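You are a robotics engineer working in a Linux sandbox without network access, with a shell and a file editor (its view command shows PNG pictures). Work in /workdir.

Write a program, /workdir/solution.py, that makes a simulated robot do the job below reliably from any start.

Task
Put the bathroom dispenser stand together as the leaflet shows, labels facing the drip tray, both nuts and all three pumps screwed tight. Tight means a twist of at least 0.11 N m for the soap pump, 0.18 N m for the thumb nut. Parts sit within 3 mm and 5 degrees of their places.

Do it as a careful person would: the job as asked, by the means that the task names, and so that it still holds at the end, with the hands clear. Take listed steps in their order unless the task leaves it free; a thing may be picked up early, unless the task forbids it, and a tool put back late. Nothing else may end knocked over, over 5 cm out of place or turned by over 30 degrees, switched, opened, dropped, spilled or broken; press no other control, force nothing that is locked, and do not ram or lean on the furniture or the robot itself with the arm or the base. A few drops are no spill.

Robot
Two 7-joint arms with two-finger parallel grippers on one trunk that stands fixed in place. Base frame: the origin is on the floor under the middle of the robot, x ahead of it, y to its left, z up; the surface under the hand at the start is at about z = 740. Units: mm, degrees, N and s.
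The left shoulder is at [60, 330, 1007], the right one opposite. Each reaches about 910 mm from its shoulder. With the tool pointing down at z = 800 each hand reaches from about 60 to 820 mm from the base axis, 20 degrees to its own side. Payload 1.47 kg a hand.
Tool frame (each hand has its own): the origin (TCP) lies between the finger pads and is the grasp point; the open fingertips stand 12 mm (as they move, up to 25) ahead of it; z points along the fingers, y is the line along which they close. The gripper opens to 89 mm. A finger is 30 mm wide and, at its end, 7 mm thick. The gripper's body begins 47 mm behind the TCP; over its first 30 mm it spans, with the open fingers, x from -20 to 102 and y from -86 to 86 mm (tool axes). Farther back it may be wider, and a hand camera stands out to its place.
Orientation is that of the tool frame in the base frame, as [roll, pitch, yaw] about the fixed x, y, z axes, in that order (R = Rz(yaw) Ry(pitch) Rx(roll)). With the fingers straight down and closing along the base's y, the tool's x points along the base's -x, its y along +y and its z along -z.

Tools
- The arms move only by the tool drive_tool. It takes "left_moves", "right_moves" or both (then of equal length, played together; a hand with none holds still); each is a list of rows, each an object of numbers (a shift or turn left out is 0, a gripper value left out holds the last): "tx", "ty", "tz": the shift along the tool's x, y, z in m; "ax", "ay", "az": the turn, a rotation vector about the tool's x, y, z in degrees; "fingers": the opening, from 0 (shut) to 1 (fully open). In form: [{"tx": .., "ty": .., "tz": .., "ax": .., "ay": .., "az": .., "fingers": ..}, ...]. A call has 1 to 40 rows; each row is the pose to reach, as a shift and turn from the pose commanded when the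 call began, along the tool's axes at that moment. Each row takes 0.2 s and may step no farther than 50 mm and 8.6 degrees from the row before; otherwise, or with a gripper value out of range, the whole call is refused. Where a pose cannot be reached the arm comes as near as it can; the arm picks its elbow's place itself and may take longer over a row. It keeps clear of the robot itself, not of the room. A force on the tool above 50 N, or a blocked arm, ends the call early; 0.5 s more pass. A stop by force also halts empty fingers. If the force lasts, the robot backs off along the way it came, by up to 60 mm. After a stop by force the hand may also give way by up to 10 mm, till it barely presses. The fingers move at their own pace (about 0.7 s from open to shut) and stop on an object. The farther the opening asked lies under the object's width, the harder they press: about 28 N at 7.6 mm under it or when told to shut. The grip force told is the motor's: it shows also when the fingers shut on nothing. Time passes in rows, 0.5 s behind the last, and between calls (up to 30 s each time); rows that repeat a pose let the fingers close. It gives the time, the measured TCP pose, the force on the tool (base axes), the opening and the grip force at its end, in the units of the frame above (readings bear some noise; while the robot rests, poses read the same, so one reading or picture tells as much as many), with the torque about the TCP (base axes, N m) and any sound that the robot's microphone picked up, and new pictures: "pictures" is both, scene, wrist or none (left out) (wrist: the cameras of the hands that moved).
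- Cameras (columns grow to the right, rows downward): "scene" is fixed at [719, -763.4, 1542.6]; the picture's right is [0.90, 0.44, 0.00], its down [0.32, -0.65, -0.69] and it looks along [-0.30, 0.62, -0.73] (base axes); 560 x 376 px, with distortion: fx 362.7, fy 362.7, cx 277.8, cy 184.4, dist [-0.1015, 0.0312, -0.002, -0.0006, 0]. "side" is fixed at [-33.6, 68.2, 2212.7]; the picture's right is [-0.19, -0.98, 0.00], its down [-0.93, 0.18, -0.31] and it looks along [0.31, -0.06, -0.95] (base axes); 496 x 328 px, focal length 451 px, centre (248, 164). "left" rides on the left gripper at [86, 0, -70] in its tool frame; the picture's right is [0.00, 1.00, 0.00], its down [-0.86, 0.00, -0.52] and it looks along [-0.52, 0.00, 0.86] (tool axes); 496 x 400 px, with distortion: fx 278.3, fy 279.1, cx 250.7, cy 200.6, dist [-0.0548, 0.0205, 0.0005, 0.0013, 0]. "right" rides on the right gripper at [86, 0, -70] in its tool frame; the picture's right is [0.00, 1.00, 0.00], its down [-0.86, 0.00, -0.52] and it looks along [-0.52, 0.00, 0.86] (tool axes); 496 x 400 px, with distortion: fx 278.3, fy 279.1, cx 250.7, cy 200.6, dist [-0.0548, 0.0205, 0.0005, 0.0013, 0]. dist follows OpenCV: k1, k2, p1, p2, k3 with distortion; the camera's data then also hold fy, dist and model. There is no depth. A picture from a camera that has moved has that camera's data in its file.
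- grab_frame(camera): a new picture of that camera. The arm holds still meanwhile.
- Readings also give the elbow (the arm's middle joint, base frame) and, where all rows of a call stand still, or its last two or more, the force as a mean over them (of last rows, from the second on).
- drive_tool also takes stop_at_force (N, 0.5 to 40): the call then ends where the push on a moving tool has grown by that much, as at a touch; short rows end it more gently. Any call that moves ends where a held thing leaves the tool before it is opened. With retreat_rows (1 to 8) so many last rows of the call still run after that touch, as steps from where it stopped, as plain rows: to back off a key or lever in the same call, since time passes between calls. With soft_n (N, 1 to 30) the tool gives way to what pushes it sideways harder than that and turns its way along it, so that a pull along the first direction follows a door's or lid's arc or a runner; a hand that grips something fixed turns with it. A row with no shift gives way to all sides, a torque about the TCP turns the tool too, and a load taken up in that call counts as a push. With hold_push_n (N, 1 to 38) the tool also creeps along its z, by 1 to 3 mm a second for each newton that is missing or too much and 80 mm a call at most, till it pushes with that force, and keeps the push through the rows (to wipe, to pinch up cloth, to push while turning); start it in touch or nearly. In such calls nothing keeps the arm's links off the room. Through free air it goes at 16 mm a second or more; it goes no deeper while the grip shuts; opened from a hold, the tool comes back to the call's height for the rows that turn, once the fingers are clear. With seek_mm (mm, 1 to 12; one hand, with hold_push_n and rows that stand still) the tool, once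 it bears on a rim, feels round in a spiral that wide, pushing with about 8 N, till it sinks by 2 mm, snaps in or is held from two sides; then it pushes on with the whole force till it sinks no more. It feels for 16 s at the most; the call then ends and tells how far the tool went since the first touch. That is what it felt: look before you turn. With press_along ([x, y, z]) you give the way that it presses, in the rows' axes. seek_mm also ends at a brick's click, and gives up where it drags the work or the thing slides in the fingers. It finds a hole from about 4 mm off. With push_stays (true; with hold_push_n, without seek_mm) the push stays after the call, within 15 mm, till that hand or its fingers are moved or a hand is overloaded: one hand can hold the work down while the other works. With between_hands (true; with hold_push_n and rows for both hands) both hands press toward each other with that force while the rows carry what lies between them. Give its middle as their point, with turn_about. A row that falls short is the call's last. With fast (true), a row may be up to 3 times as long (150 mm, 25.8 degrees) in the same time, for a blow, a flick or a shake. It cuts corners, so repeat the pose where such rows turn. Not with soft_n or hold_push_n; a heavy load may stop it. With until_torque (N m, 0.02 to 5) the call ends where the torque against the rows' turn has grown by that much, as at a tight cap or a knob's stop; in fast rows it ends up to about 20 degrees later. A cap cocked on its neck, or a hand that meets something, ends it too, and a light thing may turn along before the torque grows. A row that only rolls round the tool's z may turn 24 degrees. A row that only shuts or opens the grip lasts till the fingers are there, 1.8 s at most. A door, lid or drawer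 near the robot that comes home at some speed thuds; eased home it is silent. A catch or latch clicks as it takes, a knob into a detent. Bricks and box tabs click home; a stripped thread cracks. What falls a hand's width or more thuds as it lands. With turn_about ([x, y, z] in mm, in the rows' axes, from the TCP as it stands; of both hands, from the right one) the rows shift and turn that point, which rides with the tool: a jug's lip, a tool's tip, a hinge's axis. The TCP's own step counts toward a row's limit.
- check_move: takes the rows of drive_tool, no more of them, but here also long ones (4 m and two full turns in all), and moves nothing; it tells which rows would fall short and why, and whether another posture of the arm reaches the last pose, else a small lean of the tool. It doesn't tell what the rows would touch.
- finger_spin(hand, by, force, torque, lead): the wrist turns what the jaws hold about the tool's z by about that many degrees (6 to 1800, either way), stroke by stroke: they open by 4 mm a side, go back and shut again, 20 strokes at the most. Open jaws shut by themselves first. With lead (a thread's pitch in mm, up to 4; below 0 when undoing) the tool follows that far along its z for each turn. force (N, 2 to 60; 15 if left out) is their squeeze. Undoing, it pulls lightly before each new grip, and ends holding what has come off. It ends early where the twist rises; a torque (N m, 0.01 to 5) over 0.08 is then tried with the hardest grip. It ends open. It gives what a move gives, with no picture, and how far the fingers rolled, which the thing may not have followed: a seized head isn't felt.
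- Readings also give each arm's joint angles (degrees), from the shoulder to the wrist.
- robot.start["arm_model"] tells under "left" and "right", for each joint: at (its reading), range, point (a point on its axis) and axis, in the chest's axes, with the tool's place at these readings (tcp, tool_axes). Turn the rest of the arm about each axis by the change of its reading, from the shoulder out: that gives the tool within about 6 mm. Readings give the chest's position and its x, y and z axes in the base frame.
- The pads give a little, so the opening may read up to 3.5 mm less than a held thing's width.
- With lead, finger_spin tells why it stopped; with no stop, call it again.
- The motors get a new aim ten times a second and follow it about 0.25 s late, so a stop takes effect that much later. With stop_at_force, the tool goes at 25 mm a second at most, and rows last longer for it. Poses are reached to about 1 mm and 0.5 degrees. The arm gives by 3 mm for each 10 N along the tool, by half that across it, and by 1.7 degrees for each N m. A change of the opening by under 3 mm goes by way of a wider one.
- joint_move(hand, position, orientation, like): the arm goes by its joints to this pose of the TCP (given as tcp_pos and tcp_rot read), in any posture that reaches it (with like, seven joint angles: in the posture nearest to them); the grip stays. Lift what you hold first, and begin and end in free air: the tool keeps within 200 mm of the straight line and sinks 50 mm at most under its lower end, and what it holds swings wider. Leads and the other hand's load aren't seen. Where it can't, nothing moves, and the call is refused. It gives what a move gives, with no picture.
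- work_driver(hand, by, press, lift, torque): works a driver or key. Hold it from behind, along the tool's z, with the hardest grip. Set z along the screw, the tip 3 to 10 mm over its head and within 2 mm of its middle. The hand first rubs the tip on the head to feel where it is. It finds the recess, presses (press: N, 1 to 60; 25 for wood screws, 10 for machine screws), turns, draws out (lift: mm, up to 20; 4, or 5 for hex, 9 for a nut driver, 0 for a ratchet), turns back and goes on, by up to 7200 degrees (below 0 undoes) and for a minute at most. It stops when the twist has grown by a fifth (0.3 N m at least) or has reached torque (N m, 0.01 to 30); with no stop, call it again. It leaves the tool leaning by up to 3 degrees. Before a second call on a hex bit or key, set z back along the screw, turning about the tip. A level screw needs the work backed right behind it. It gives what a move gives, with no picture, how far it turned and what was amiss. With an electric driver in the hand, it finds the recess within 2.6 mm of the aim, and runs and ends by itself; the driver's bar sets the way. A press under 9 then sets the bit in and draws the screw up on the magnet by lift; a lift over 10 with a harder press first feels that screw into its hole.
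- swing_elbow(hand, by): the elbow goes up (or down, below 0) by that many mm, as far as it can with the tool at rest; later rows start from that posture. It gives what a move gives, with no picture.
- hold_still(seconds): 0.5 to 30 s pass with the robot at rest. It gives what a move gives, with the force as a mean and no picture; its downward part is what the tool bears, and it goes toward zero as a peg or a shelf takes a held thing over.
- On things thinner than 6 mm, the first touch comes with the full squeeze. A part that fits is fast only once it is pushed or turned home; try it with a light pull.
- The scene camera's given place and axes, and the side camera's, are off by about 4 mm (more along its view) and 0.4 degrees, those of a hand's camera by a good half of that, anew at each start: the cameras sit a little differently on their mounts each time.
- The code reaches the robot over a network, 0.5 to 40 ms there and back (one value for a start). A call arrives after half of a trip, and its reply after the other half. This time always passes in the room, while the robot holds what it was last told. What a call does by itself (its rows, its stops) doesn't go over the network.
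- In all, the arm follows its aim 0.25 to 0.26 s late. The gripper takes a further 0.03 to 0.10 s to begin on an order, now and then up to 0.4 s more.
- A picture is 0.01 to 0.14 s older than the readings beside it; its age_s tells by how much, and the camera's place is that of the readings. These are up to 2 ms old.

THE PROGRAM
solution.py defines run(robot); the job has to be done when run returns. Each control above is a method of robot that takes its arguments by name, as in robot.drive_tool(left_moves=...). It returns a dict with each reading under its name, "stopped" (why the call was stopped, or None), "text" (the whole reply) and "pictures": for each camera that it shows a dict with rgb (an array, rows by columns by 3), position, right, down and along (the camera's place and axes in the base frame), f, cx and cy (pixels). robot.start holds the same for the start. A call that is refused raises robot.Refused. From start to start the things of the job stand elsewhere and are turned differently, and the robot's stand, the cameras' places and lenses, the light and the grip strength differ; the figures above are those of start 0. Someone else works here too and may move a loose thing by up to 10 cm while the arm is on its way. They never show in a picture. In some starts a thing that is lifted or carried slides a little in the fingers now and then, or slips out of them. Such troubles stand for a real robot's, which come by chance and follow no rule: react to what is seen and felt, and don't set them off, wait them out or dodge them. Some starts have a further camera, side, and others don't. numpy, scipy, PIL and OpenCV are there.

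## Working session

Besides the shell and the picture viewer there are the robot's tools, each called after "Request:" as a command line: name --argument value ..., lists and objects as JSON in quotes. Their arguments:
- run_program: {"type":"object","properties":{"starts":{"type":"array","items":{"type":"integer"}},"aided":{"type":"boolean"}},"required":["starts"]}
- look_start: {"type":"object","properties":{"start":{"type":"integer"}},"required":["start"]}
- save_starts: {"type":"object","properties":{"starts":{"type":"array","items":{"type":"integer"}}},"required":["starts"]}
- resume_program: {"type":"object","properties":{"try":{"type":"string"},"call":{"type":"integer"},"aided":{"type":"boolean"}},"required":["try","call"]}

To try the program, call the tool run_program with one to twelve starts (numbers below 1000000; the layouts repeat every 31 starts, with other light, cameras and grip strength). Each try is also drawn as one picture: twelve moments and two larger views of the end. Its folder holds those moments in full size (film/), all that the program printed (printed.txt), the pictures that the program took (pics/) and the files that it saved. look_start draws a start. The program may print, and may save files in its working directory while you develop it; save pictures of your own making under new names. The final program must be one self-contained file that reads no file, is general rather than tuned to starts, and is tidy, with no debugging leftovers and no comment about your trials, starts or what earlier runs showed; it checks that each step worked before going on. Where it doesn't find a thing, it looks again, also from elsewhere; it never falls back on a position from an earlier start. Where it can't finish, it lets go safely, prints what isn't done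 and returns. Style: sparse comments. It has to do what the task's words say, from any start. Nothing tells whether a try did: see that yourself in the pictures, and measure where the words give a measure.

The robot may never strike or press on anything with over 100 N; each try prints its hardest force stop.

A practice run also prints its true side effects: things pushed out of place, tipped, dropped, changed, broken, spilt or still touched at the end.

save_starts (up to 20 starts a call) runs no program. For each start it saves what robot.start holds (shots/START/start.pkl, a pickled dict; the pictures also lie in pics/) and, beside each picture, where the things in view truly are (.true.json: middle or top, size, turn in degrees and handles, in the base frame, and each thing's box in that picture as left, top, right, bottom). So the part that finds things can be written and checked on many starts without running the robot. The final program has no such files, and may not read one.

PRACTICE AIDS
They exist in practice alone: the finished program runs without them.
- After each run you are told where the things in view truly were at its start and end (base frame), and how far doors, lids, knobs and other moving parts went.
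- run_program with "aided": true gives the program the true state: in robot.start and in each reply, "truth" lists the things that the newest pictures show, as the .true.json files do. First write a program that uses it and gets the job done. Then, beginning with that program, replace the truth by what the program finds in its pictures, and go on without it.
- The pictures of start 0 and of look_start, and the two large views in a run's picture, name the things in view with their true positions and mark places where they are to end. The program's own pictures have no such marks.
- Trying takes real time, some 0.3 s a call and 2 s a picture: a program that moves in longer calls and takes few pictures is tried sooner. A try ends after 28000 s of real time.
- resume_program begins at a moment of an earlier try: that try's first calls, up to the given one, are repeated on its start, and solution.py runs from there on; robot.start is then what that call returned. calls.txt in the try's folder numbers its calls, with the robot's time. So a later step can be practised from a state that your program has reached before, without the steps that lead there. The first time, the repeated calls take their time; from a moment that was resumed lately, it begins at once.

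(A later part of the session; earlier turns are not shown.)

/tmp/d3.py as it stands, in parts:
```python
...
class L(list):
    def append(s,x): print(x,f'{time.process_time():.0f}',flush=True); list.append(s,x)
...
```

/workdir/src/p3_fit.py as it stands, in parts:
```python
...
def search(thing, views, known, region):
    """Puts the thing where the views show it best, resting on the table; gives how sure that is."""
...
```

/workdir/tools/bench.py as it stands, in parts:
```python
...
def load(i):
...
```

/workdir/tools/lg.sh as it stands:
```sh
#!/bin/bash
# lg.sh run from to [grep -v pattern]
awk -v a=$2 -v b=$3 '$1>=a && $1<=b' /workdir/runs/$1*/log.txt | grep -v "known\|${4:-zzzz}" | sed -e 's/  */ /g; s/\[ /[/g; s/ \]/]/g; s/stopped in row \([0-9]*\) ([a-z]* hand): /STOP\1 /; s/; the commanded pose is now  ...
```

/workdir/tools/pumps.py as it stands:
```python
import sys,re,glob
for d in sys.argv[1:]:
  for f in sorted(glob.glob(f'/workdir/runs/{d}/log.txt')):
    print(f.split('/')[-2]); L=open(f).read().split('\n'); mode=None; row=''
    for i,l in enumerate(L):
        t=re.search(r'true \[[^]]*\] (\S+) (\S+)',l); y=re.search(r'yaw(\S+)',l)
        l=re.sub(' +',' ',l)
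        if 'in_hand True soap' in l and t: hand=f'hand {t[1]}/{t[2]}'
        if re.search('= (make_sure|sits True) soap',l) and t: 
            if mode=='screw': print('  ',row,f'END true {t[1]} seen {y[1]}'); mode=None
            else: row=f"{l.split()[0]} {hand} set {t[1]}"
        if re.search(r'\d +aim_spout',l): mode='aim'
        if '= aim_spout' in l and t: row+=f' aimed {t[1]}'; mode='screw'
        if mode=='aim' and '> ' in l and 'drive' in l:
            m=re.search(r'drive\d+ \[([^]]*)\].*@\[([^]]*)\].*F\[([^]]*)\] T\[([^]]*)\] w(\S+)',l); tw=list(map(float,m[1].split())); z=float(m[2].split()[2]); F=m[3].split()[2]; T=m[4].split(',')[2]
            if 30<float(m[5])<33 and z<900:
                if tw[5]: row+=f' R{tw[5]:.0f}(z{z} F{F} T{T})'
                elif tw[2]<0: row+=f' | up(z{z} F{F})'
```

View /workdir/runs/033_start169/film.png

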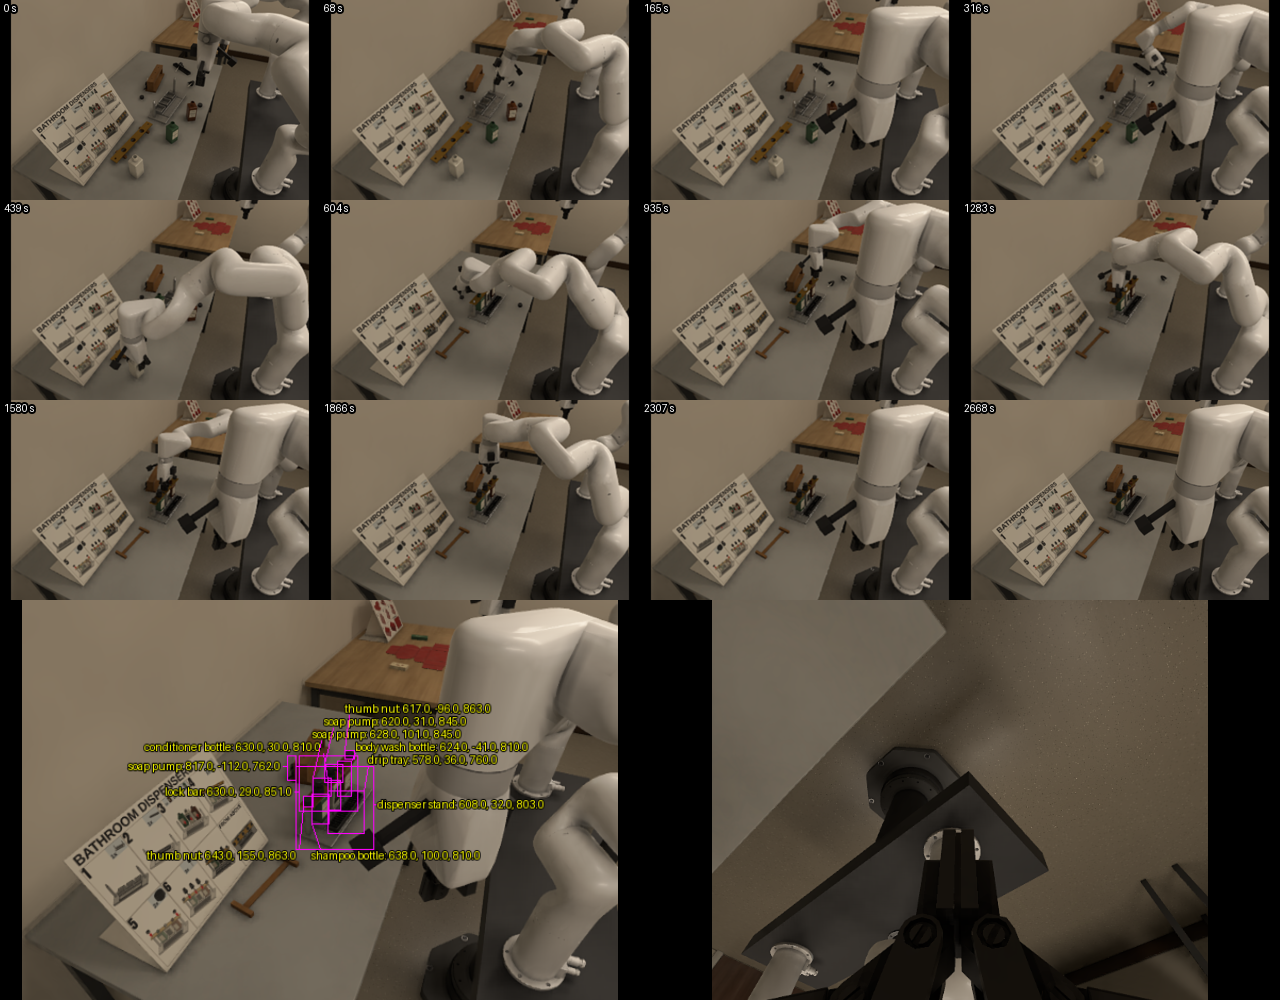

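```bash
cd /workdir; python3 tools/pumps.py '033_*' | cut -c1-120; W=175 tools/lg.sh 033_start184 528 625 "look\|support\|best_fit\|evidence\| fit \|install" | sed 's/q\[[^]]*\]//; s/changed by as.*//; s/hardest.*//' | head -125
```

```text
033_start169
   456 hand 143.0/2 set -96.0 aimed -96.0 END true -96.0 seen -96.1
   590 hand -6.0/1 set -97.0 aimed -97.0 END true -96.0 seen -96.4
033_start173
   636 hand -146.0/2 set -78.0 aimed -78.0 END true -79.0 seen -78.6
   737 hand 85.0/0 set -79.0 aimed -79.0 END true -79.0 seen -79.5
   848 hand 43.0/0 set -78.0 aimed -78.0 END true -78.0 seen -77.8
033_start176
033_start177
   468 hand -91.0/1 set 14.0 aimed 14.0 END true 14.0 seen 21.6
   550 hand -115.0/0 set 14.0 aimed 14.0 END true 15.0 seen 22.7
   636 hand -104.0/0 set 14.0 aimed 14.0 END true 14.0 seen 13.4
033_start178
033_start179
   370 hand -33.0/0 set 59.0 aimed 59.0 END true 59.0 seen 64.9
   451 hand -7.0/1 set 59.0 aimed 59.0 END true 58.0 seen 58.0
   543 hand 74.0/1 set 58.0 aimed 58.0 END true 57.0 seen 62.8
033_start181
033_start182
   466 hand 55.0/1 set 114.0 aimed 114.0 END true 114.0 seen 114.7
   574 hand -156.0/1 set 115.0 aimed 115.0 END true 115.0 seen 115.6
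   662 hand -9.0/2 set 115.0 aimed 115.0 END true 114.0 seen 114.5
033_start184
   370 hand 95.0/0 set -85.0 aimed -85.0 END true -85.0 seen -85.0
   465 hand -67.0/1 set -84.0 aimed -84.0 END true -83.0 seen -83.4
   574 hand 94.0/1 set -88.0 aimed -88.0 END true -94.0 seen -93.6
033_start185
   407 hand 67.0/1 set 3.0 aimed 3.0 END true 3.0 seen 2.3
   493 hand -87.0/1 set 2.0 aimed 2.0 END true 2.0 seen 1.2
   576 hand 120.0/0 set 1.0 aimed 1.0 END true 2.0 seen 1.4
033_start192
   390 hand -30.0/0 set 83.0 aimed 83.0 END true 83.0 seen 129.0
   504 hand -50.0/2 set 84.0 aimed 84.0 END true 85.0 seen 71.1
   608 hand 102.0/1 set 84.0 aimed 84.0 END true 83.0 seen 82.4
 528 1143.1 > r d6 [-20 0.4 5.6 0 0 0] {f6} @[511.3 -193.8 876.8]  F[-0.2 -0.1 0.7] T[0.04, -0.02, 0.02] w32.1 STOP4  
 528 1143.1 = lower True 
 529 1144.8 > r d1 [0 0 0 0 0 0] @[511.2 -193.8 876.8]  F[-0.1 -0.5 0.7] T[0.0, 0.0, 0.05] w40.4
 530 1146.7 > r d3 [-0.4 -3.4 -59.9 0 0 0] @[516.5 -251.2 893]  F[0.3 0.4 0.1] T[0.01, -0.05, 0.05] w40.2
 530 1146.7 = put soap pump [517.2 -170.6 851] yaw95.1 | true [492.0, -102.0, 845.0] -83.0 0 err[25.2 -68.6 6] 
 530 1146.7 = bring soap pump [517.2 -170.6 851] yaw95.1 | true [492.0, -102.0, 845.0] -83.0 0 err[25.2 -68.6 6] 
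 530 1146.7 aim_spout soap pump [517.2 -170.6 851] yaw95.1 | true [492.0, -102.0, 845.0] -83.0 0 err[25.2 -68.6 6]
 531 1149.5 > r d6 [31.4 -12 -29.7 -7.8 -20.4 2.7] @[508 -273.7 931.4]  F[-0.3 -0.4 1.1] T[-0.01, -0.01, 0.02] w40.3
 532 1151.4 > r d1 [0 0 0 0 0 0] @[508.1 -273.5 931.1]  F[0.1 1.1 -0.1] T[-0.01, -0.02, 0.02] w0.2
 534 1155.8 > r d9 [94.3 15.5 24.5 15.1 -48.8 -27] @[523 -197.7 992.2]  F[-0.2 0.2 0.2] T[0.01, -0.03, 0.03] w0.2
 535 1155.8 make_sure soap pump [517.2 -170.6 851] yaw95.1 | true [518.0, -170.0, 851.0] 97.0 0 err[-0.8 -0.6 0] did not stay on its thread
 535 1155.8 settle_upright 0.46 soap pump [516.4 -170.5 850.7] yaw97.7 | true [518.0, -170.0, 851.0] 97.0 0 err[-1.6 -0.5 -0.3]
 535 1155.8 in_seat True 
 535 1155.8 = make_sure soap pump [516.4 -170.5 850.7] yaw97.7 | true [518.0, -170.0, 851.0] 97.0 0 err[-1.6 -0.5 -0.3] 
 536 1162.0 > r d16 [27.2 -0.9 57.9 -4 -2.7 112.2] @[507.2 -170.9 935.8]  F[-0.3 -0.2 0.5] T[0.02, 0.0, 0.03] w45.9
 537 1165.0 > r d2 [0.1 0.2 46 0 0 0] {f6} @[507.5 -171.4 889.3]  F[-0.4 -1.2 -0.9] T[0.02, -0.04, 0.01] w45.9
 538 1166.7 > r d1 [0 0 0 0 0 0] @[507.6 -171.4 889.7]  F[0.4 -0.3 0] T[-0.02, 0.02, 0.02] w31.9
 539 1169.0 > r d1 [0 0 -5 0 0 0] @[507.4 -171.5 893.2]  F[-0.3 1.6 1] T[0.01, -0.01, -0.03] w31.9
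 540 1171.6 > r d3 [0 0 0 0 0 -25] @[507.3 -170.8 895.1]  F[-0.2 0.9 -0.9] T[0.01, -0.02, 0.0] w31.9
 541 1173.5 > r d3 [0 0 -8 0 0 0] {f6} @[507.9 -171.6 903.2]  F[0.5 0.8 0] T[-0.02, 0.01, -0.02] w31.9
 542 1176.2 > r d6 [0 0 0 0 0 -131.8] @[508 -171.1 903.6]  F[0 0.4 -0.2] T[-0.01, 0.05, 0.03] w31.9
 542 1176.2 lower 2.50 True
 543 1177.7 > r d1 [0 0 7 0 0 0] {f6} @[507.3 -171.4 897]  F[-1.1 0 -0.8] T[0.04, -0.02, 0.01] w31.9
 544 1180.0 > r d7 [0 0 24 0 0 0] {f6} @[507 -171 890.1]  F[0.7 0.2 -0.3] T[-0.04, -0.08, -0.02] w31.9 STOP5  
 545 1197.8 > r d2 [0 0 0 0 0 0] {'hp': 9, 'seek_mm': 4, '} @[508.3 -171.3 889.1]  F[-1.4 -1.5 9.6] T[0.09, 0.11, 0.02] w31.9 the right tool went since
 545 1197.8 = lower True 
 546 1199.9 > r d1 [0 0 0 0 0 0] @[508.3 -171.3 889.1]  F[0.3 -0.2 0.2] T[-0.01, 0.0, 0.0] w46.1
 547 1202.0 > r d3 [-0.1 -0.2 -60 0 0 0] @[507.2 -172.1 945.4]  F[-0.1 -0.6 1.3] T[0.0, 0.03, 0.0] w46.1
 548 1205.6 > r d11 [-56.8 -56.6 -13.1 -13.3 32.6 42.8] @[546.9 -240.7 958.6]  F[-0.3 -0.2 0.6] T[0.02, 0.01, 0.03] w0.3
 550 1209.6 > r d7 [61.1 -15.6 5.3 -9.9 -29.3 28.7] @[506.9 -202.6 987.6]  F[0 -0.3 -0.7] T[0.01, 0.03, -0.01] w0.3
 551 1211.0 > r d1 [0 0 0 0 0 0] @[507 -202.5 987.6]  F[-0.4 0.3 0.1] T[0.01, 0.0, 0.0] w0.3
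 552 1211.0 make_sure soap pump [498.5 -169.3 850.7] yaw-105.5 | true [498.0, -169.0, 851.0] -106.0 0 err[0.5 -0.3 -0.3] did not stay on its thread
 552 1211.0 settle_upright 0.42 soap pump [498.4 -168.6 851.4] yaw-106.6 | true [498.0, -169.0, 851.0] -106.0 0 err[0.4 0.4 0.4]
 552 1211.0 in_seat True 
 552 1211.0 = make_sure soap pump [498.4 -168.6 851.4] yaw-106.6 | true [498.0, -169.0, 851.0] -106.0 0 err[0.4 0.4 0.4] 
 553 1217.2 > r d15 [27.5 0.3 52.9 -4.1 -3 106.8] @[507.2 -171.1 938]  F[0.4 -0.4 1.3] T[0.02, 0.0, -0.02] w45.9
 554 1220.3 > r d2 [0.1 0.2 46 0 0 0] {f6} @[505.7 -173.1 890.8]  F[0.1 -1.1 -0.4] T[0.0, -0.01, 0.0] w45.9
 555 1221.8 > r d1 [0.9 -2.2 3.8 0 0 0] {f6} @[508.5 -170.8 888.2]  F[1.3 -0.3 1.3] T[0.02, -0.01, 0.0] w45.9
 556 1223.2 > r d1 [-0.9 0.6 0.9 0 0 0] {f6} @[507.2 -171.3 886.7]  F[0 -0.9 0.9] T[0.01, -0.01, 0.03] w45.9
 557 1225.4 > r d1 [0 0 0 0 0 0] @[507.2 -171.2 887]  F[0.8 -0.2 -0.1] T[-0.01, 0.02, 0.0] w32.1
 558 1226.8 > r d1 [0 0 -5 0 0 0] @[506.8 -171.6 888.4]  F[2.2 2.1 -7.1] T[-0.01, -0.15, -0.02] w32.1
 559 1228.7 > r d3 [0 0 0 0 0 -25] @[507.1 -170.5 892.3]  F[0.4 0.4 0.1] T[0.0, -0.01, 0.01] w32.1
 560 1230.5 > r d3 [0 0 -8 0 0 0] {f6} @[507.2 -170.5 899.5]  F[0.5 -0.3 -0.6] T[-0.03, 0.0, 0.01] w32.1
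 561 1232.0 > r d1 [0 0 0 0 0 3.2] @[507.3 -170.5 899.4]  F[-0.5 0.8 -0.6] T[-0.02, 0.0, 0.01] w32.1
 561 1232.0 lower 2.50 True
 562 1233.4 > r d1 [-0.6 1.5 2.3 0 0 0] {f6} @[506.9 -171.9 897.1]  F[0.6 0.7 -0.5] T[0.0, -0.01, 0.0] w32.1
 563 1234.9 > r d1 [0.2 -0.4 0.1 0 0 0] {f6} @[506.8 -171.8 897]  F[0 -0.6 0] T[-0.01, -0.03, -0.02] w32.1
 564 1236.4 > r d1 [0.3 -0.4 0 0 0 0] {f6} @[507.8 -171.4 897]  F[-0.6 0.4 0.5] T[0.04, -0.02, 0.0] w32.1
 565 1237.8 > r d1 [-0.4 -0.2 0 0 0 0] {f6} @[506.5 -170.9 897]  F[0.4 0.3 0.3] T[-0.01, 0.03, -0.03] w32.1
 566 1239.3 > r d1 [0.4 0.3 0 0 0 0] {f6} @[506.5 -171 897]  F[0.8 0.6 -0.7] T[0.0, 0.0, -0.01] w32.1
 567 1240.7 > r d1 [0.5 0.2 0 0 0 0] {f6} @[506.9 -172 897.1]  F[-0.3 0.3 -0.2] T[0.0, 0.0, 0.03] w32.1
 568 1243.1 > r d7 [0 0 24.1 0 0 0] {f6} @[507.3 -171.6 887.2]  F[1 0.2 0] T[-0.01, -0.06, -0.03] w32.1 STOP5  
 568 1243.1 = lower True 
 569 1244.8 > r d1 [0 0 0 0 0 0] @[507.1 -171.6 887.1]  F[-0.9 -0.3 -0.1] T[-0.01, 0.0, 0.01] w46.0
 570 1246.6 > r d3 [-0.1 0.2 -60 0 0 0] @[508.3 -172.1 947.6]  F[-0.2 -0.1 0] T[-0.02, 0.01, 0.01] w46.0
 571 1248.6 > r d3 [-31.2 -3.2 -45.9 0 4.2 5.2] @[476.4 -172 992.5]  F[-0.4 0.2 0.6] T[-0.04, 0.01, -0.04] w0.0
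 573 1253.9 > r d14 [31.4 7.4 -1.9 9.2 -15.7 89.9] @[508.2 -178.5 997.3]  F[-0.2 -0.3 -0.3] T[0.02, -0.03, 0.03] w0.0
 574 1253.9 make_sure soap pump [498.1 -172.1 851.4] yaw-84.8 | true [497.0, -172.0, 851.0] -88.0 0 err[1.1 -0.1 0.4] did not stay on its thread
 574 1253.9 settle_upright 0.39 soap pump [498.2 -172.4 850.9] yaw-87.7 | true [497.0, -172.0, 851.0] -88.0 0 err[1.2 -0.4 -0.1]
 574 1253.9 in_seat True 
 574 1253.9 = make_sure soap pump [498.2 -172.4 850.9] yaw-87.7 | true [497.0, -172.0, 851.0] -88.0 0 err[1.2 -0.4 -0.1] 
 574 1253.9 = aim_spout soap pump [498.2 -172.4 850.9] yaw-87.7 | true [497.0, -172.0, 851.0] -88.0 0 err[1.2 -0.4 -0.1] cpu3
 574 1253.9 screw soap pump [498.2 -172.4 850.9] yaw-87.7 | true [497.0, -172.0, 851.0] -88.0 0 err[1.2 -0.4 -0.1]
 575 1259.6 > r d14 [10.2 -0.1 59.8 -12.8 12.3 -91.6] @[507.7 -170.3 938.2]  F[-0.1 1 0.3] T[0.02, 0.01, 0.0] w45.6
 576 1262.6 > r d2 [0.1 0.2 46 0 0 0] {f6} @[508.4 -170.9 890.6]  F[-0.3 -0.2 0.1] T[0.01, 0.0, 0.0] w45.6
 577 1264.1 > r d1 [-1.2 1.1 3.6 0 0 0] {f6} @[506.7 -172.5 887.4]  F[1.3 -0.9 -0.6] T[-0.01, 0.02, 0.02] w45.6
 578 1265.8 > r d1 [0 0 0 0 0 0] @[506.6 -172.4 887.1]  F[0.5 0.2 0.4] T[0.01, 0.0, -0.01] w31.8
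 579 1268.3 > r d6 [0 0 0 0 0 127.8] {'hp': 4, 'ut': 0.13} @[506.9 -170.8 886.4]  F[0.4 1.7 2.9] T[0.13, 0.09, 0.03] w31.8
 580 1270.0 > r d1 [0 0 0 0 0 0] @[506.5 -173.2 884.1]  F[-0.1 0.4 -0.5] T[0.0, -0.01, -0.01] w45.9
 581 1271.7 > r d2 [-1.5 -0.2 -48.9 -0.2 0.1 0] @[507.4 -171.6 933.7]  F[0 -1.2 -0.3] T[0.01, -0.01, -0.03] w45.9
 582 1274.5 > r d8 [0 0 0 0 0 -180] {'ut': 0.3} @[507.3 -171.5 933.4]  F[0.3 0.3 0.1] T[0.02, 0.0, 0.0] w45.9
 583 1277.4 > r d2 [0 0 42 0 0 0] {f6} @[508.1 -170.5 890.2]  F[0.4 -0.4 0] T[0.03, -0.02, 0.01] w45.9
 584 1278.9 > r d1 [-1.8 0.3 3.2 0 0 0] {f6} @[507.3 -172.9 887.6]  F[-0.1 0.5 0.1] T[-0.01, 0.01, 0.0] w45.9
 585 1281.0 > r d1 [0 0 0 0 0 0] @[507.3 -172.8 887.7]  F[0.6 0.8 1] T[-0.03, -0.01, -0.04] w31.7
 586 1284.2 > r d8 [0 0 0 0 0 179.8] {'hp': 4, 'ut': 0.13} @[508.4 -171.6 886.7]  F[0 2 2.3] T[0.17, -0.07, 0.04] w31.7
 587 1285.9 > r d1 [0 0 0 0 0 0] @[507 -172.3 884.5]  F[0 0.4 0.3] T[0.03, 0.0, -0.04] w46.0
 588 1287.5 > r d2 [-0.3 0.1 -48.5 0.2 0 -0.1] @[508 -172.8 933]  F[-0.7 -0.5 0.6] T[-0.03, 0.03, 0.05] w46.0
 589 1290.4 > r d8 [0 0 0 0 0 -180] {'ut': 0.3} @[507.9 -172.1 932.5]  F[-0.4 0.1 0.3] T[-0.02, -0.01, -0.01] w46.0
 590 1293.4 > r d2 [0 0 42 0 0 0] {f6} @[508.1 -171.8 890.8]  F[0.2 -0.1 0.3] T[-0.01, 0.04, -0.01] w46.0
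 591 1294.8 > r d1 [-0.7 -0.5 3.8 0 0 0] {f6} @[507.1 -172.2 886.7]  F[0.2 -1 -0.3] T[0.03, 0.02, 0.0] w46.0
 592 1297.0 > r d1 [0 0 0 0 0 0] @[506.1 -172.4 887]  F[-0.6 0 -0.1] T[0.01, 0.04, -0.02] w31.9
 593 1300.1 > r d8 [0 0 0 0 0 180.2] {'hp': 4, 'ut': 0.13} @[507.9 -171.3 885.5]  F[-0.6 1.9 5.1] T[0.04, 0.11, -0.01] w31.9
 594 1302.1 > r d1 [0 0 0 0 0 0] @[507.9 -171.4 885.4]  F[0 0.4 -0.9] T[-0.02, -0.01, 0.0] w45.8
 595 1303.9 > r d2 [0.9 0.1 -47.6 0 0 -0.1] @[505.5 -173.1 929.7]  F[0.5 0.6 -0.4] T[-0.03, 0.03, 0.04] w45.8
 596 1306.8 > r d8 [0 0 0 0 0 -180] {'ut': 0.3} @[506.5 -173.1 930.3]  F[0.1 0 -0.4] T[-0.01, 0.03, 0.01] w45.8
 597 1309.8 > r d2 [0 0 42 0 0 0] {f6} @[505.8 -173.3 888.3]  F[-0.1 0.1 0.1] T[-0.02, 0.02, 0.02] w45.8
 598 1311.2 > r d1 [1.6 0.4 1.1 0 0 0] {f6} @[507.6 -171.8 887.7]  F[-0.4 0 0.6] T[0.03, 0.01, -0.01] w45.8
 599 1313.1 > r d1 [0 0 0 0 0 0] @[507.5 -172 887.5]  F[0.4 -0.5 0.3] T[-0.03, -0.01, 0.01] w32.2
 600 1316.2 > r d8 [0 0 0 0 0 179.8] {'hp': 4, 'ut': 0.13} @[507.5 -171.6 885.9]  F[-0.1 1.6 3.7] T[0.0, 0.07, 0.06] w32.2
 601 1317.8 > r d1 [0 0 0 0 0 0] @[507 -171.7 884.1]  F[-0.6 0 -0.5] T[-0.01, 0.04, 0.09] w46.1
 602 1319.4 > r d2 [0.3 -0.8 -48.9 -0.4 -0.2 0] @[507.7 -172.4 932.4]  F[-0.1 -0.3 -0.4] T[-0.02, 0.0, 0.03] w46.1
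 603 1322.3 > r d8 [0 0 0 0 0 -180] {'ut': 0.3} @[507.9 -172.3 932]  F[0.2 0.5 -0.6] T[-0.06, 0.01, -0.04] w46.1
 604 1325.2 > r d2 [0 0 42 0 0 0] {f6} @[508.9 -171.5 890.5]  F[0.4 0.8 -0.1] T[-0.02, 0.01, -0.01] w46.1
 605 1326.7 > r d1 [-1.4 -1 3.5 0 0 0] {f6} @[506.4 -172.4 887.5]  F[-1.1 -0.3 -1] T[-0.01, -0.01, -0.01] w46.1
 606 1328.9 > r d1 [0 0 0 0 0 0] @[506.6 -172.4 887.6]  F[-0.1 -0.1 0.4] T[0.04, 0.01, 0.02] w31.9
 607 1331.0 > r d8 [0 0 0 0 0 180.1] {'hp': 4, 'ut': 0.13} @[506.6 -171.3 886.8]  F[-0.7 -1.4 0.3] T[-0.09, 0.03, -0.14] w31.9 STOP4 the torque grew by t
 607 1331.0 tighten
 608 1332.8 > r d3 [0 0 0 0 0 3.5] @[507.1 -171.6 886.9]  F[-0.1 0.4 0.8] T[0.0, 0.04, 0.0] w31.9
 609 1334.7 > r d3 [0 0 0 0 0 3.5] @[506.9 -171.3 886.8]  F[-0.5 0 -0.5] T[-0.13, 0.0, 0.01] w31.9
 610 1336.6 > r d3 [0 0 0 0 0 3.5] @[507.1 -171 886.9]  F[-2.6 -0.9 0.8] T[-0.02, 0.12, 0.15] w31.9
 611 1338.4 > r d3 [0 0 0 0 0 3.5] @[507.2 -171.5 887]  F[-0.5 -0.1 0.7] T[-0.01, 0.02, 0.24] w31.8
 612 1340.3 > r d3 [0 0 0 0 0 3.5] @[507.1 -171.3 887]  F[-0.3 0.1 0.5] T[-0.02, -0.05, 0.22] w31.8
 612 1340.3 = tighten True 
 613 1342.0 > r d1 [0 0 0 0 0 0] @[507.1 -171.3 887]  F[-0.3 -1.1 0.9] T[0.01, -0.01, 0.01] w45.5
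 614 1344.2 > r d1 [0 0 0 0 0 0] @[507.1 -171.3 887]  F[-0.4 0.9 -0.8] T[-0.01, 0.06, 0.02] w31.6
 615 1345.7 > r d1 [0 0 0 0 0 -3.5] @[507.1 -171.3 887]  F[0 -0.4 0.1] T[0.02, 0.0, 0.01] w31.6
 616 1347.3 > r d1 [0 0 0 0 0 0] @[507.1 -171.3 887]  F[0.3 0.6 -0.4] T[-0.01, 0.02, 0.0] w45.4
 617 1349.2 > r d3 [-0.2 -0.2 -60 0 0 0] @[507.8 -172.1 948]  F[0.2 -0.3 -1.1] T[-0.01, 0.0, -0.02] w45.4
 617 1349.2 = screw soap pump [498.5 -169.5 850.9] yaw-106.5 | true [497.0, -172.0, 851.0] -88.0 0 err[1.5 2.5 -0.1] 
 617 1349.2 make_sure soap pump [498.5 -169.5 845.4] yaw-106.5 | true [497.0, -172.0, 851.0] -88.0 0 err[1.5 2.5 -5.6] is not all the way down
 619 1357.3 > r d16 [-25.7 56.4 -23.4 28.6 -21 103.5] @[469.1 -221.2 970.3]  F[0.1 1.2 0.3] T[0.01, 0.01, 0.0] w0.0
 620 1357.3 settle_upright 0.49 soap pump [498.3 -171.1 844.5] yaw-93.6 | true [498.0, -171.0, 845.0] -94.0 0 err[0.3 -0.1 -0.5]
 620 1357.3 in_seat True 
 620 1357.3 = make_sure soap pump [498.3 -171.1 844.5] yaw-93.6 | true [498.0, -171.0, 845.0] -94.0 0 err[0.3 -0.1 -0.5] 
 620 1357.3 = fasten cpu5
 620 1357.3 review
 620 1357.3 measure_stand
 621 1361.8 > r d7 [-20.9 1.6 10.4 -13.1 9.8 -27] @[478.8 -199.7 971.9]  F[-0.4 0.2 0.6] T[0.05, -0.01, 0.03] w0.0
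 623 1366.9 > r d13 [-112 93.1 126 9.9 54.2 -61.8] @[383.9 -50.1 894.7]  F[0.8 -0.3 0.3] T[-0.01, 0.02, -0.01] w0.0
 625 1371.6 > r d11 [159 -10.1 2.7 10 -39.1 -28.9] @[499.5 -105.9 993.7]  F[0 0.4 -0.8] T[0.03, -0.01, 0.0] w0.0
```

```bash
cd /workdir; cat > tools/catch.py <<'E'
import sys,re,glob
import numpy as np
rows=[]
for f in sorted(glob.glob('/workdir/runs/03*/log.txt')+glob.glob('/workdir/runs/02[6-9]*/log.txt')):
    L=open(f).read().split('\n'); mode=None
    for l in L:
        l=re.sub(' +',' ',l); t=re.search(r'true \[[^]]*\] (\S+) (\S+)',l)
        if re.search(r'\d aim_spout',l): mode='aim'; row=''; n=l.split()[0]
        if '= aim_spout' in l and t: aimed=float(t[1]); mode='screw'; row+=' ||'; k=0; tilt=t[2]
        if mode=='screw' and '= make_sure soap' in l and t:
            rows.append(((float(t[1])-aimed+180)%360-180,f.split('/')[-2][:3]+'_'+f.split('start')[1].split('/')[0],n,tilt,row)); mode=None
        if '!!' in l: mode=None
        m=re.search(r'drive\d+ \[([^]]*)\](.*)@\[([^]]*)\].*F\[([^]]*)\] T\[([^]]*)\] w(\S+)',l)
        if mode and m:
            tw=list(map(float,m[1].split())); z=float(m[3].split()[2])-887; F=[float(x) for x in m[4].split()]
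            if 30<float(m[6])<34 and z<25:
                if mode=='aim':
                    if 'seek' in m[2]: row+=f' seek{z:.1f}'
                    elif tw[2]==-5: row+=f' up{F[2]:.0f}'
                    elif 'stopped' in l: row+=f' t{z:.1f}'
                    elif not any(tw): row+=f' g{z:.1f}'
                    elif tw[5] and tw[5]!=-25: row+=f' R{tw[5]:.0f}'
                elif k<2: row+=f' g{z:.1f} F{F[2]:.0f}' if not tw[5] else f' R{tw[5]:.0f} z{z:.1f}'; k+=1
for r in sorted(rows): print(*r)
E
python3 tools/catch.py
```

```text
-16.0 028_112 538 0  g0.7 R-174 || g-0.5 F0 R233 z-2.0
-16.0 028_112 650 0  g0.4 R-134 t0.6 || g0.0 F0 R289 z-2.2
-14.0 028_121 460 0  g0.1 R-73 || g0.2 F-0 R174 z-1.1
-6.0 033_184 530 0  g2.7 up1 R-132 t3.1 seek2.1 g0.0 up-7 R3 t0.2 || g0.1 F0 R128 z-0.6
-5.0 030_33 531 0  g2.7 up-2 R-105 t2.8 seek2.3 g0.0 up-7 R19 R0 t0.9 g-0.4 up-2 R14 t-0.4 || g2.1 F-0 R116 z1.3
-5.0 031_135 646 0  g-0.8 up-6 R108 t0.4 g1.6 up-2 R15 t1.4 || g0.8 F0 R288 z-1.7
-3.0 031_140 412 0  g-0.7 up-2 R154 t-0.4 || g0.4 F-1 R188 z-1.0
-2.0 030_74 1019 0  g0.3 up-2 R-36 R-0 t0.5 || g-0.1 F-1 R228 z-1.8
-2.0 031_135 929 0  || g0.2 F0 R114 z-0.9
-2.0 031_144 412 0  g-0.1 up-2 R145 R0 t0.0 || g-0.5 F-1 R241 z-2.3
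-1.0 030_33 428 0  g-0.5 up0 R117 t-0.4 || g0.3 F-0 R289 z-2.1
-1.0 030_33 682 0  g0.6 up-6 R-107 R-0 t0.6 g0.0 up-5 R14 t-0.2 || g0.5 F2 R122 z-0.6
-1.0 030_39 1105 0  g0.2 up-6 R-19 t0.3 || g0.4 F0 R174 z-0.9
-1.0 030_39 1275 0  g0.3 up-2 g5.4 R84 R0 t0.5 g0.6 up0 R42 t0.6 || g0.8 F1 R164 z-0.5
-1.0 030_41 570 0  g0.2 up-3 R160 R1 t0.4 || g-0.1 F-1 R207 z-1.5
-1.0 030_74 931 0  g-0.6 up0 R41 R0 t-0.6 || g-0.2 F0 R226 z-2.2
-1.0 031_131 768 0  g0.3 up-5 R-19 t0.1 || g0.2 F-0 R114 z-0.6
-1.0 031_139 648 0  g1.1 up-5 R53 t0.9 || g0.4 F0 R287 z-2.3
-1.0 031_140 618 0  g0.6 up-1 R21 R0 t0.3 g-0.5 up-2 R36 t-0.1 || g-0.2 F0 R136 z-1.5
-1.0 031_144 489 0  g0.2 up-0 R84 R0 t0.5 || g-0.5 F-0 R244 z-2.6
-1.0 031_149 519 0  || g-0.2 F0 R204 z-1.9
-1.0 032_158 444 0  g-0.1 up0 R183 t-0.1 g0.1 up-4 R32 t-0.1 || g0.8 F1 R172 z-0.7
-1.0 032_164 406 0  g-0.3 up-1 R114 t-0.3 || g0.4 F1 R207 z-1.5
-1.0 032_164 494 0  g2.6 up-0 R-48 R0 t2.7 seek2.3 || g0.1 F-1 R202 z-1.6
-1.0 032_168 454 0  g0.6 up-1 R-66 R-0 t0.4 || g-0.4 F-0 R230 z-2.2
-1.0 032_168 535 0  g0.5 up0 R-47 t0.4 || g0.5 F-1 R229 z-1.5
-1.0 032_172 588 0  g0.2 up0 R-52 t-0.3 || g-0.1 F-0 R262 z-2.6
-1.0 033_173 591 0  g1.5 up-1 R-27 R-0 t1.8 g0.7 up-2 R14 t0.6 || g-0.5 F0 R178 z-2.2
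-1.0 033_179 428 0  g0.6 up-2 R-37 R-1 t0.5 || g0.3 F1 R132 z-0.7
-1.0 033_179 519 0  g0.8 up-6 R38 R0 t1.0 || g-0.4 F-0 R126 z-1.5
-1.0 033_182 640 0  g0.2 up1 R-94 t0.2 || g-1.2 F-1 R132 z-2.2
-1.0 033_192 588 0  g0.6 up0 R39 t0.4 || g0.2 F-0 R286 z-2.1
0.0 028_105 583 0  g-0.6 t0.9 R16 t-0.6 || g-0.3 F-0 R223 z-2.1
0.0 028_112 750 0  g1.2 R-29 t0.9 || g0.8 F0 R287 z-1.5
0.0 028_94 571 0  g0.1 R-59 || g0.1 F-0 R204 z-1.8
0.0 028_94 659 0  g0.6 R134 t0.7 g0.6 R7 || g-0.9 F0 R201 z-2.7
0.0 030_39 1193 0  g0.3 up1 R-65 R0 t0.5 || g-1.0 F0 R236 z-3.1
0.0 030_41 647 0  g0.9 up-2 R-8 R0 t1.0 || g0.0 F0 R206 z-1.8
0.0 030_41 818 0  g0.1 up1 R158 R0 t-0.5 g0.6 up-1 R34 R-0 R-0 t0.5 || g-0.2 F0 R202 z-1.8
0.0 030_74 1125 0  g0.5 up-2 R115 t0.2 || g0.4 F1 R228 z-1.5
0.0 031_128 512 0  g3.0 up-5 R143 t3.2 seek2.7 || g-0.5 F0 R200 z-2.3
0.0 031_128 590 0  g0.3 up-4 R125 t0.5 || g0.5 F-1 R263 z-1.5
0.0 031_128 692 0  g-0.3 up-1 R128 t-0.3 || g0.1 F0 R261 z-2.1
0.0 031_135 749 0  g0.5 up-7 R39 t0.4 || g1.2 F0 R113 z0.4
0.0 031_139 332 0  g-0.6 up-1 R90 t-0.6 || g0.2 F-0 R279 z-2.1
0.0 031_139 431 0  g0.3 up-2 R40 t0.5 || g0.9 F1 R284 z-1.6
0.0 031_144 325 0  g0.6 up-2 R-64 t0.7 || g0.9 F-0 R241 z-1.3
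0.0 031_149 615 0  g-0.6 up-2 R42 R0 t-0.4 || g0.8 F0 R125 z0.0
0.0 031_149 706 0  g-0.1 up-0 R30 R0 t-0.1 || g2.5 F2 R119 z1.8
0.0 032_155 430 0  g-1.1 up-2 R-48 t-1.1 || g0.6 F1 R230 z-1.3
0.0 032_155 514 0  g0.3 up0 R-47 t0.7 || g-0.2 F-0 R230 z-2.1
0.0 032_158 349 0  g0.7 up-5 R-96 R-0 R0 t0.8 || g0.8 F-0 R167 z-0.6
0.0 032_158 548 0  g0.1 up-2 R10 t0.2 || g-0.7 F-0 R119 z-1.7
0.0 032_160 389 0  g0.4 up-2 R179 t0.6 || g0.5 F1 R197 z-1.2
0.0 032_160 473 0  g0.4 up0 R-50 t0.2 || g0.8 F-0 R192 z-0.9
0.0 032_160 554 0  g0.2 up-3 R-18 R-0 t0.0 || g0.9 F0 R187 z-0.4
0.0 032_164 578 0  g-0.1 up0 R-52 t-0.1 || g0.1 F0 R197 z-1.5
0.0 032_165 408 0  g0.6 up-6 R-85 R-0 t0.6 || g-0.5 F-0 R199 z-2.2
0.0 032_165 493 0  g0.6 up-6 R177 R0 t0.7 || g-1.0 F0 R193 z-2.5
0.0 032_165 575 0  g3.2 up-1 R-3 t3.1 seek3.2 || g0.3 F1 R188 z-1.3
0.0 032_168 355 0  g-0.3 up-0 R54 R-0 R0 t-0.4 || g0.6 F-0 R231 z-1.3
0.0 032_172 406 0  g-0.3 up0 R-63 t-0.5 || g0.0 F0 R254 z-2.0
0.0 032_172 486 0  g0.7 up-2 R-57 t0.7 || g0.4 F-0 R257 z-1.5
0.0 033_169 433 0  g0.5 up-6 R-96 t0.5 || g0.0 F-1 R160 z-1.5
0.0 033_173 696 0  g0.1 up-2 R191 t-0.1 g0.1 up-1 R32 R-0 t0.1 || g0.3 F2 R183 z-1.5
0.0 033_173 823 0  g0.2 up-5 R145 t0.3 || g0.8 F-1 R189 z-0.8
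0.0 033_177 448 0  g0.2 up-1 R-82 t0.2 || g-0.6 F-1 R232 z-2.0
0.0 033_177 614 0  g-0.1 up-2 R-95 R-1 t0.0 || g2.7 F1 R232 z0.9
0.0 033_179 347 0  g-0.4 up-4 R-65 t-0.2 || g-0.3 F0 R259 z-2.5
0.0 033_182 442 0  g-0.1 up-5 R-33 R-0 R0 t-0.1 || g-0.6 F0 R206 z-2.4
0.0 033_182 549 0  g0.0 up-0 g5.3 R113 t0.1 || g0.8 F0 R206 z-0.7
0.0 033_184 331 0  g0.1 up-0 R139 t0.2 g0.5 up-2 R90 t0.8 || g-0.1 F0 R116 z-0.9
0.0 033_185 383 0  g-0.4 up0 R82 t-0.2 || g0.9 F-0 R267 z-1.2
0.0 033_185 467 0  g-0.3 up-1 R-66 t-0.7 || g0.3 F0 R198 z-1.2
0.0 033_192 365 0  g-0.1 up0 R-78 t0.0 || g1.0 F-0 R119 z-0.2
1.0 031_131 479 0  g-0.4 up0 R-62 R-0 R0 t-0.4 || g0.3 F0 R238 z-1.7
1.0 031_131 587 0  g0.6 up-7 R-78 R-0 t0.7 || g0.7 F2 R236 z-1.3
1.0 031_140 514 0  g0.6 up-4 R36 t0.6 g0.4 up-2 R13 t0.5 || g-0.3 F0 R130 z-1.2
1.0 033_169 530 0  g0.6 up-6 R-30 t0.6 g0.8 up-2 R98 R0 t0.9 g-0.4 up-7 R98 R0 t-0.3 || g-0.2 F0 R286 z-2.8
1.0 033_177 529 0  g0.1 up-5 R-106 t0.2 || g-0.1 F1 R233 z-2.1
1.0 033_184 444 0  g0.5 up0 R43 t0.3 || g0.6 F-1 R124 z-0.4
1.0 033_185 550 0  g0.1 up-6 R143 R0 t0.2 || g0.3 F0 R259 z-1.8
1.0 033_192 463 0  g0.5 up0 R-105 t0.2 g0.6 up-0 R21 t0.8 || g-0.5 F0 R113 z-1.3
3.0 032_155 599 0  g0.2 up-2 R-95 t0.1 || g0.4 F-0 R229 z-1.5
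7.0 028_94 759 0  g-0.2 R-115 t-0.2 g1.2 t2.0 R-20 t1.2 g0.0 t0.7 R-13 t0.3 g0.3 R-14 || g-0.2 F0 R130 z-1.3
16.0 028_121 562 0  g0.4 R-15 t0.3 g0.7 t1.6 R17 g0.4 || g0.1 F1 R122 z-0.9
133.0 028_121 335 0  g0.4 R117 g0.2 t1.0 R20 t0.3 g0.1 R-9 || g1.1 F0 R169 z-0.3
```

```bash
cd /workdir; cat > /tmp/by.py <<'E'
import pickle,sys,numpy as np
def looks(r):
    f=open(f'/workdir/runs/{r}/looks.pkl','rb'); L=[]
    while True:
        try: L.append(pickle.load(f))
        except Exception: return L
for r,a,b in (('033_start184',515,622),('030_start33',520,645),('031_start135',640,728),('031_start140',400,490),('032_start155',590,675)):
    print(r)
    for l in looks(r):
        if a<=l['n']<=b:
            T=l['truth']; print(' ',l['n'],l['stack'][-3:],'stand',[t['yaw'] for t in T if 'stand' in t['name']],'bottles',[t['yaw'] for t in T if 'bottle' in t['name']],'pumps',[(t['yaw'],t['centre'][2]) for t in T if 'soap' in t['name'] and 840<t['centre'][2]<856])
E
python3 /tmp/by.py
```

```text
033_start184
  523 ['carry', 'put', 'look'] stand [-85.0] bottles [-85.0, -85.0, -84.0] pumps [(-85.0, 845.0), (-83.0, 845.0)]
  533 ['look_round', 'look_at', 'look'] stand [-85.0] bottles [-85.0, -85.0, -84.0] pumps [(-85.0, 845.0), (-83.0, 845.0), (97.0, 851.0)]
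  535 ['look_round', 'look_at', 'look'] stand [-85.0] bottles [-85.0, -85.0, -84.0] pumps [(-85.0, 845.0), (-83.0, 845.0), (97.0, 851.0)]
  549 ['look_round', 'look_at', 'look'] stand [-85.0] bottles [-85.0, -85.0, -82.0] pumps [(-85.0, 845.0), (-83.0, 845.0), (-106.0, 851.0)]
  552 ['look_round', 'look_at', 'look'] stand [-85.0] bottles [-85.0, -85.0, -82.0] pumps [(-85.0, 845.0), (-83.0, 845.0), (-106.0, 851.0)]
  572 ['look_round', 'look_at', 'look'] stand [-85.0] bottles [-85.0, -85.0, -82.0] pumps [(-85.0, 845.0), (-83.0, 845.0), (-88.0, 851.0)]
  574 ['look_round', 'look_at', 'look'] stand [-85.0] bottles [-85.0, -85.0, -82.0] pumps [(-85.0, 845.0), (-83.0, 845.0), (-88.0, 851.0)]
  618 ['fasten', 'make_sure', 'look'] stand [-85.0] bottles [-85.0, -85.0, -85.0] pumps [(-85.0, 845.0), (-83.0, 845.0), (-94.0, 845.0)]
  620 ['look_round', 'look_at', 'look'] stand [-85.0] bottles [-85.0, -85.0, -85.0] pumps [(-85.0, 845.0), (-83.0, 845.0), (-94.0, 845.0)]
  622 ['look_round', 'look_at', 'look'] stand [-85.0] bottles [-85.0, -85.0, -85.0] pumps [(-85.0, 845.0), (-83.0, 845.0), (-94.0, 845.0)]
030_start33
  522 ['carry', 'put', 'look'] stand [-93.0] bottles [-93.0, -93.0, -93.0] pumps [(-95.0, 845.0)]
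  533 ['look_round', 'look_at', 'look'] stand [-93.0] bottles [-93.0, -93.0, -93.0] pumps [(-95.0, 845.0), (132.0, 851.0)]
  535 ['look_round', 'look_at', 'look'] stand [-93.0] bottles [-93.0, -93.0, -93.0] pumps [(-95.0, 845.0), (132.0, 851.0)]
  554 ['look_round', 'look_at', 'look'] stand [-93.0] bottles [-93.0, -91.0, -93.0] pumps [(-95.0, 845.0), (-99.0, 851.0)]
  557 ['look_round', 'look_at', 'look'] stand [-93.0] bottles [-93.0, -91.0, -93.0] pumps [(-95.0, 845.0), (-99.0, 851.0)]
  573 ['look_round', 'look_at', 'look'] stand [-93.0] bottles [-93.0, -89.0, -93.0] pumps [(-95.0, 845.0), (-103.0, 851.0)]
  575 ['look_round', 'look_at', 'look'] stand [-93.0] bottles [-93.0, -89.0, -93.0] pumps [(-95.0, 845.0), (-103.0, 851.0)]
  590 ['look_round', 'look_at', 'look'] stand [-93.0] bottles [-93.0, -91.0, -93.0] pumps [(-95.0, 845.0), (-92.0, 851.0)]
  592 ['look_round', 'look_at', 'look'] stand [-93.0] bottles [-93.0, -91.0, -93.0] pumps [(-95.0, 845.0), (-92.0, 851.0)]
  638 ['fasten', 'make_sure', 'look'] stand [-93.0] bottles [-93.0, -92.0, -93.0] pumps [(-95.0, 845.0), (-97.0, 845.0)]
  640 ['look_round', 'look_at', 'look'] stand [-93.0] bottles [-93.0, -92.0, -93.0] pumps [(-95.0, 845.0), (-97.0, 845.0)]
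  642 ['bring', 'carry', 'look'] stand [-93.0] bottles [-93.0, -92.0, -93.0] pumps [(-95.0, 845.0), (-97.0, 845.0)]
  644 ['bring', 'carry', 'look'] stand [-93.0] bottles [-93.0, -92.0, -93.0] pumps [(-95.0, 845.0), (-97.0, 845.0)]
031_start135
  648 ['look_round', 'look_at', 'look'] stand [-87.0] bottles [-88.0, -87.0, -87.0] pumps [(-6.0, 851.0)]
  650 ['look_round', 'look_at', 'look'] stand [-87.0] bottles [-88.0, -87.0, -87.0] pumps [(-6.0, 851.0)]
  667 ['look_round', 'look_at', 'look'] stand [-87.0] bottles [-84.0, -87.0, -87.0] pumps [(-96.0, 851.0)]
  669 ['look_round', 'look_at', 'look'] stand [-87.0] bottles [-84.0, -87.0, -87.0] pumps [(-96.0, 851.0)]
  684 ['look_round', 'look_at', 'look'] stand [-87.0] bottles [-85.0, -87.0, -87.0] pumps [(-87.0, 851.0)]
  686 ['look_round', 'look_at', 'look'] stand [-87.0] bottles [-85.0, -87.0, -87.0] pumps [(-87.0, 851.0)]
  725 ['fasten', 'make_sure', 'look'] stand [-87.0] bottles [-87.0, -87.0, -87.0] pumps [(-92.0, 845.0)]
  727 ['look_round', 'look_at', 'look'] stand [-87.0] bottles [-87.0, -87.0, -87.0] pumps [(-92.0, 845.0)]
031_start140
  403 ['carry', 'put', 'look'] stand [-81.0] bottles [-81.0, -81.0, -81.0] pumps []
  414 ['look_round', 'look_at', 'look'] stand [-81.0] bottles [-77.0, -81.0, -81.0] pumps [(47.0, 851.0)]
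  417 ['look_round', 'look_at', 'look'] stand [-81.0] bottles [-77.0, -81.0, -81.0] pumps [(47.0, 851.0)]
  433 ['look_round', 'look_at', 'look'] stand [-81.0] bottles [-78.0, -81.0, -81.0] pumps [(-82.0, 851.0)]
  435 ['look_round', 'look_at', 'look'] stand [-81.0] bottles [-78.0, -81.0, -81.0] pumps [(-82.0, 851.0)]
  473 ['fasten', 'make_sure', 'look'] stand [-81.0] bottles [-81.0, -81.0, -81.0] pumps [(-85.0, 845.0)]
  476 ['look_round', 'look_at', 'look'] stand [-81.0] bottles [-81.0, -81.0, -81.0] pumps [(-85.0, 845.0)]
  479 ['bring', 'carry', 'look'] stand [-81.0] bottles [-81.0, -81.0, -81.0] pumps [(-85.0, 845.0)]
  485 ['carry', 'put', 'look'] stand [-81.0] bottles [-81.0, -81.0, -81.0] pumps [(-85.0, 845.0)]
  490 ['bring', 'carry', 'look'] stand [-81.0] bottles [-81.0, -81.0, -81.0] pumps [(-85.0, 845.0)]
032_start155
  601 ['look_round', 'look_at', 'look'] stand [-164.0] bottles [-165.0, -164.0, -165.0] pumps [(-165.0, 845.0), (76.0, 851.0), (-164.0, 845.0)]
  603 ['look_round', 'look_at', 'look'] stand [-164.0] bottles [-165.0, -164.0, -165.0] pumps [(-165.0, 845.0), (76.0, 851.0), (-164.0, 845.0)]
  623 ['look_round', 'look_at', 'look'] stand [-164.0] bottles [-165.0, -164.0, -165.0] pumps [(-165.0, 845.0), (-164.0, 851.0), (-164.0, 845.0)]
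  625 ['look_round', 'look_at', 'look'] stand [-164.0] bottles [-165.0, -164.0, -165.0] pumps [(-165.0, 845.0), (-164.0, 851.0), (-164.0, 845.0)]
  667 ['fasten', 'make_sure', 'look'] stand [-164.0] bottles [-165.0, -164.0, -164.0] pumps [(-165.0, 845.0), (-161.0, 845.0), (-164.0, 845.0)]
  669 ['look_round', 'look_at', 'look'] stand [-164.0] bottles [-165.0, -164.0, -164.0] pumps [(-165.0, 845.0), (-161.0, 845.0), (-164.0, 845.0)]
  671 ['look_round', 'look_at', 'look'] stand [-164.0] bottles [-165.0, -164.0, -164.0] pumps [(-165.0, 845.0), (-161.0, 845.0), (-164.0, 845.0)]
  673 ['look_round', 'look_at', 'look'] stand [-164.0] bottles [-165.0, -164.0, -164.0] pumps [(-165.0, 845.0), (-161.0, 845.0), (-164.0, 845.0)]
  675 ['look_round', 'look_at', 'look'] stand [-164.0] bottles [-165.0, -164.0, -164.0] pumps [(-165.0, 845.0), (-161.0, 845.0), (-164.0, 845.0)]
```

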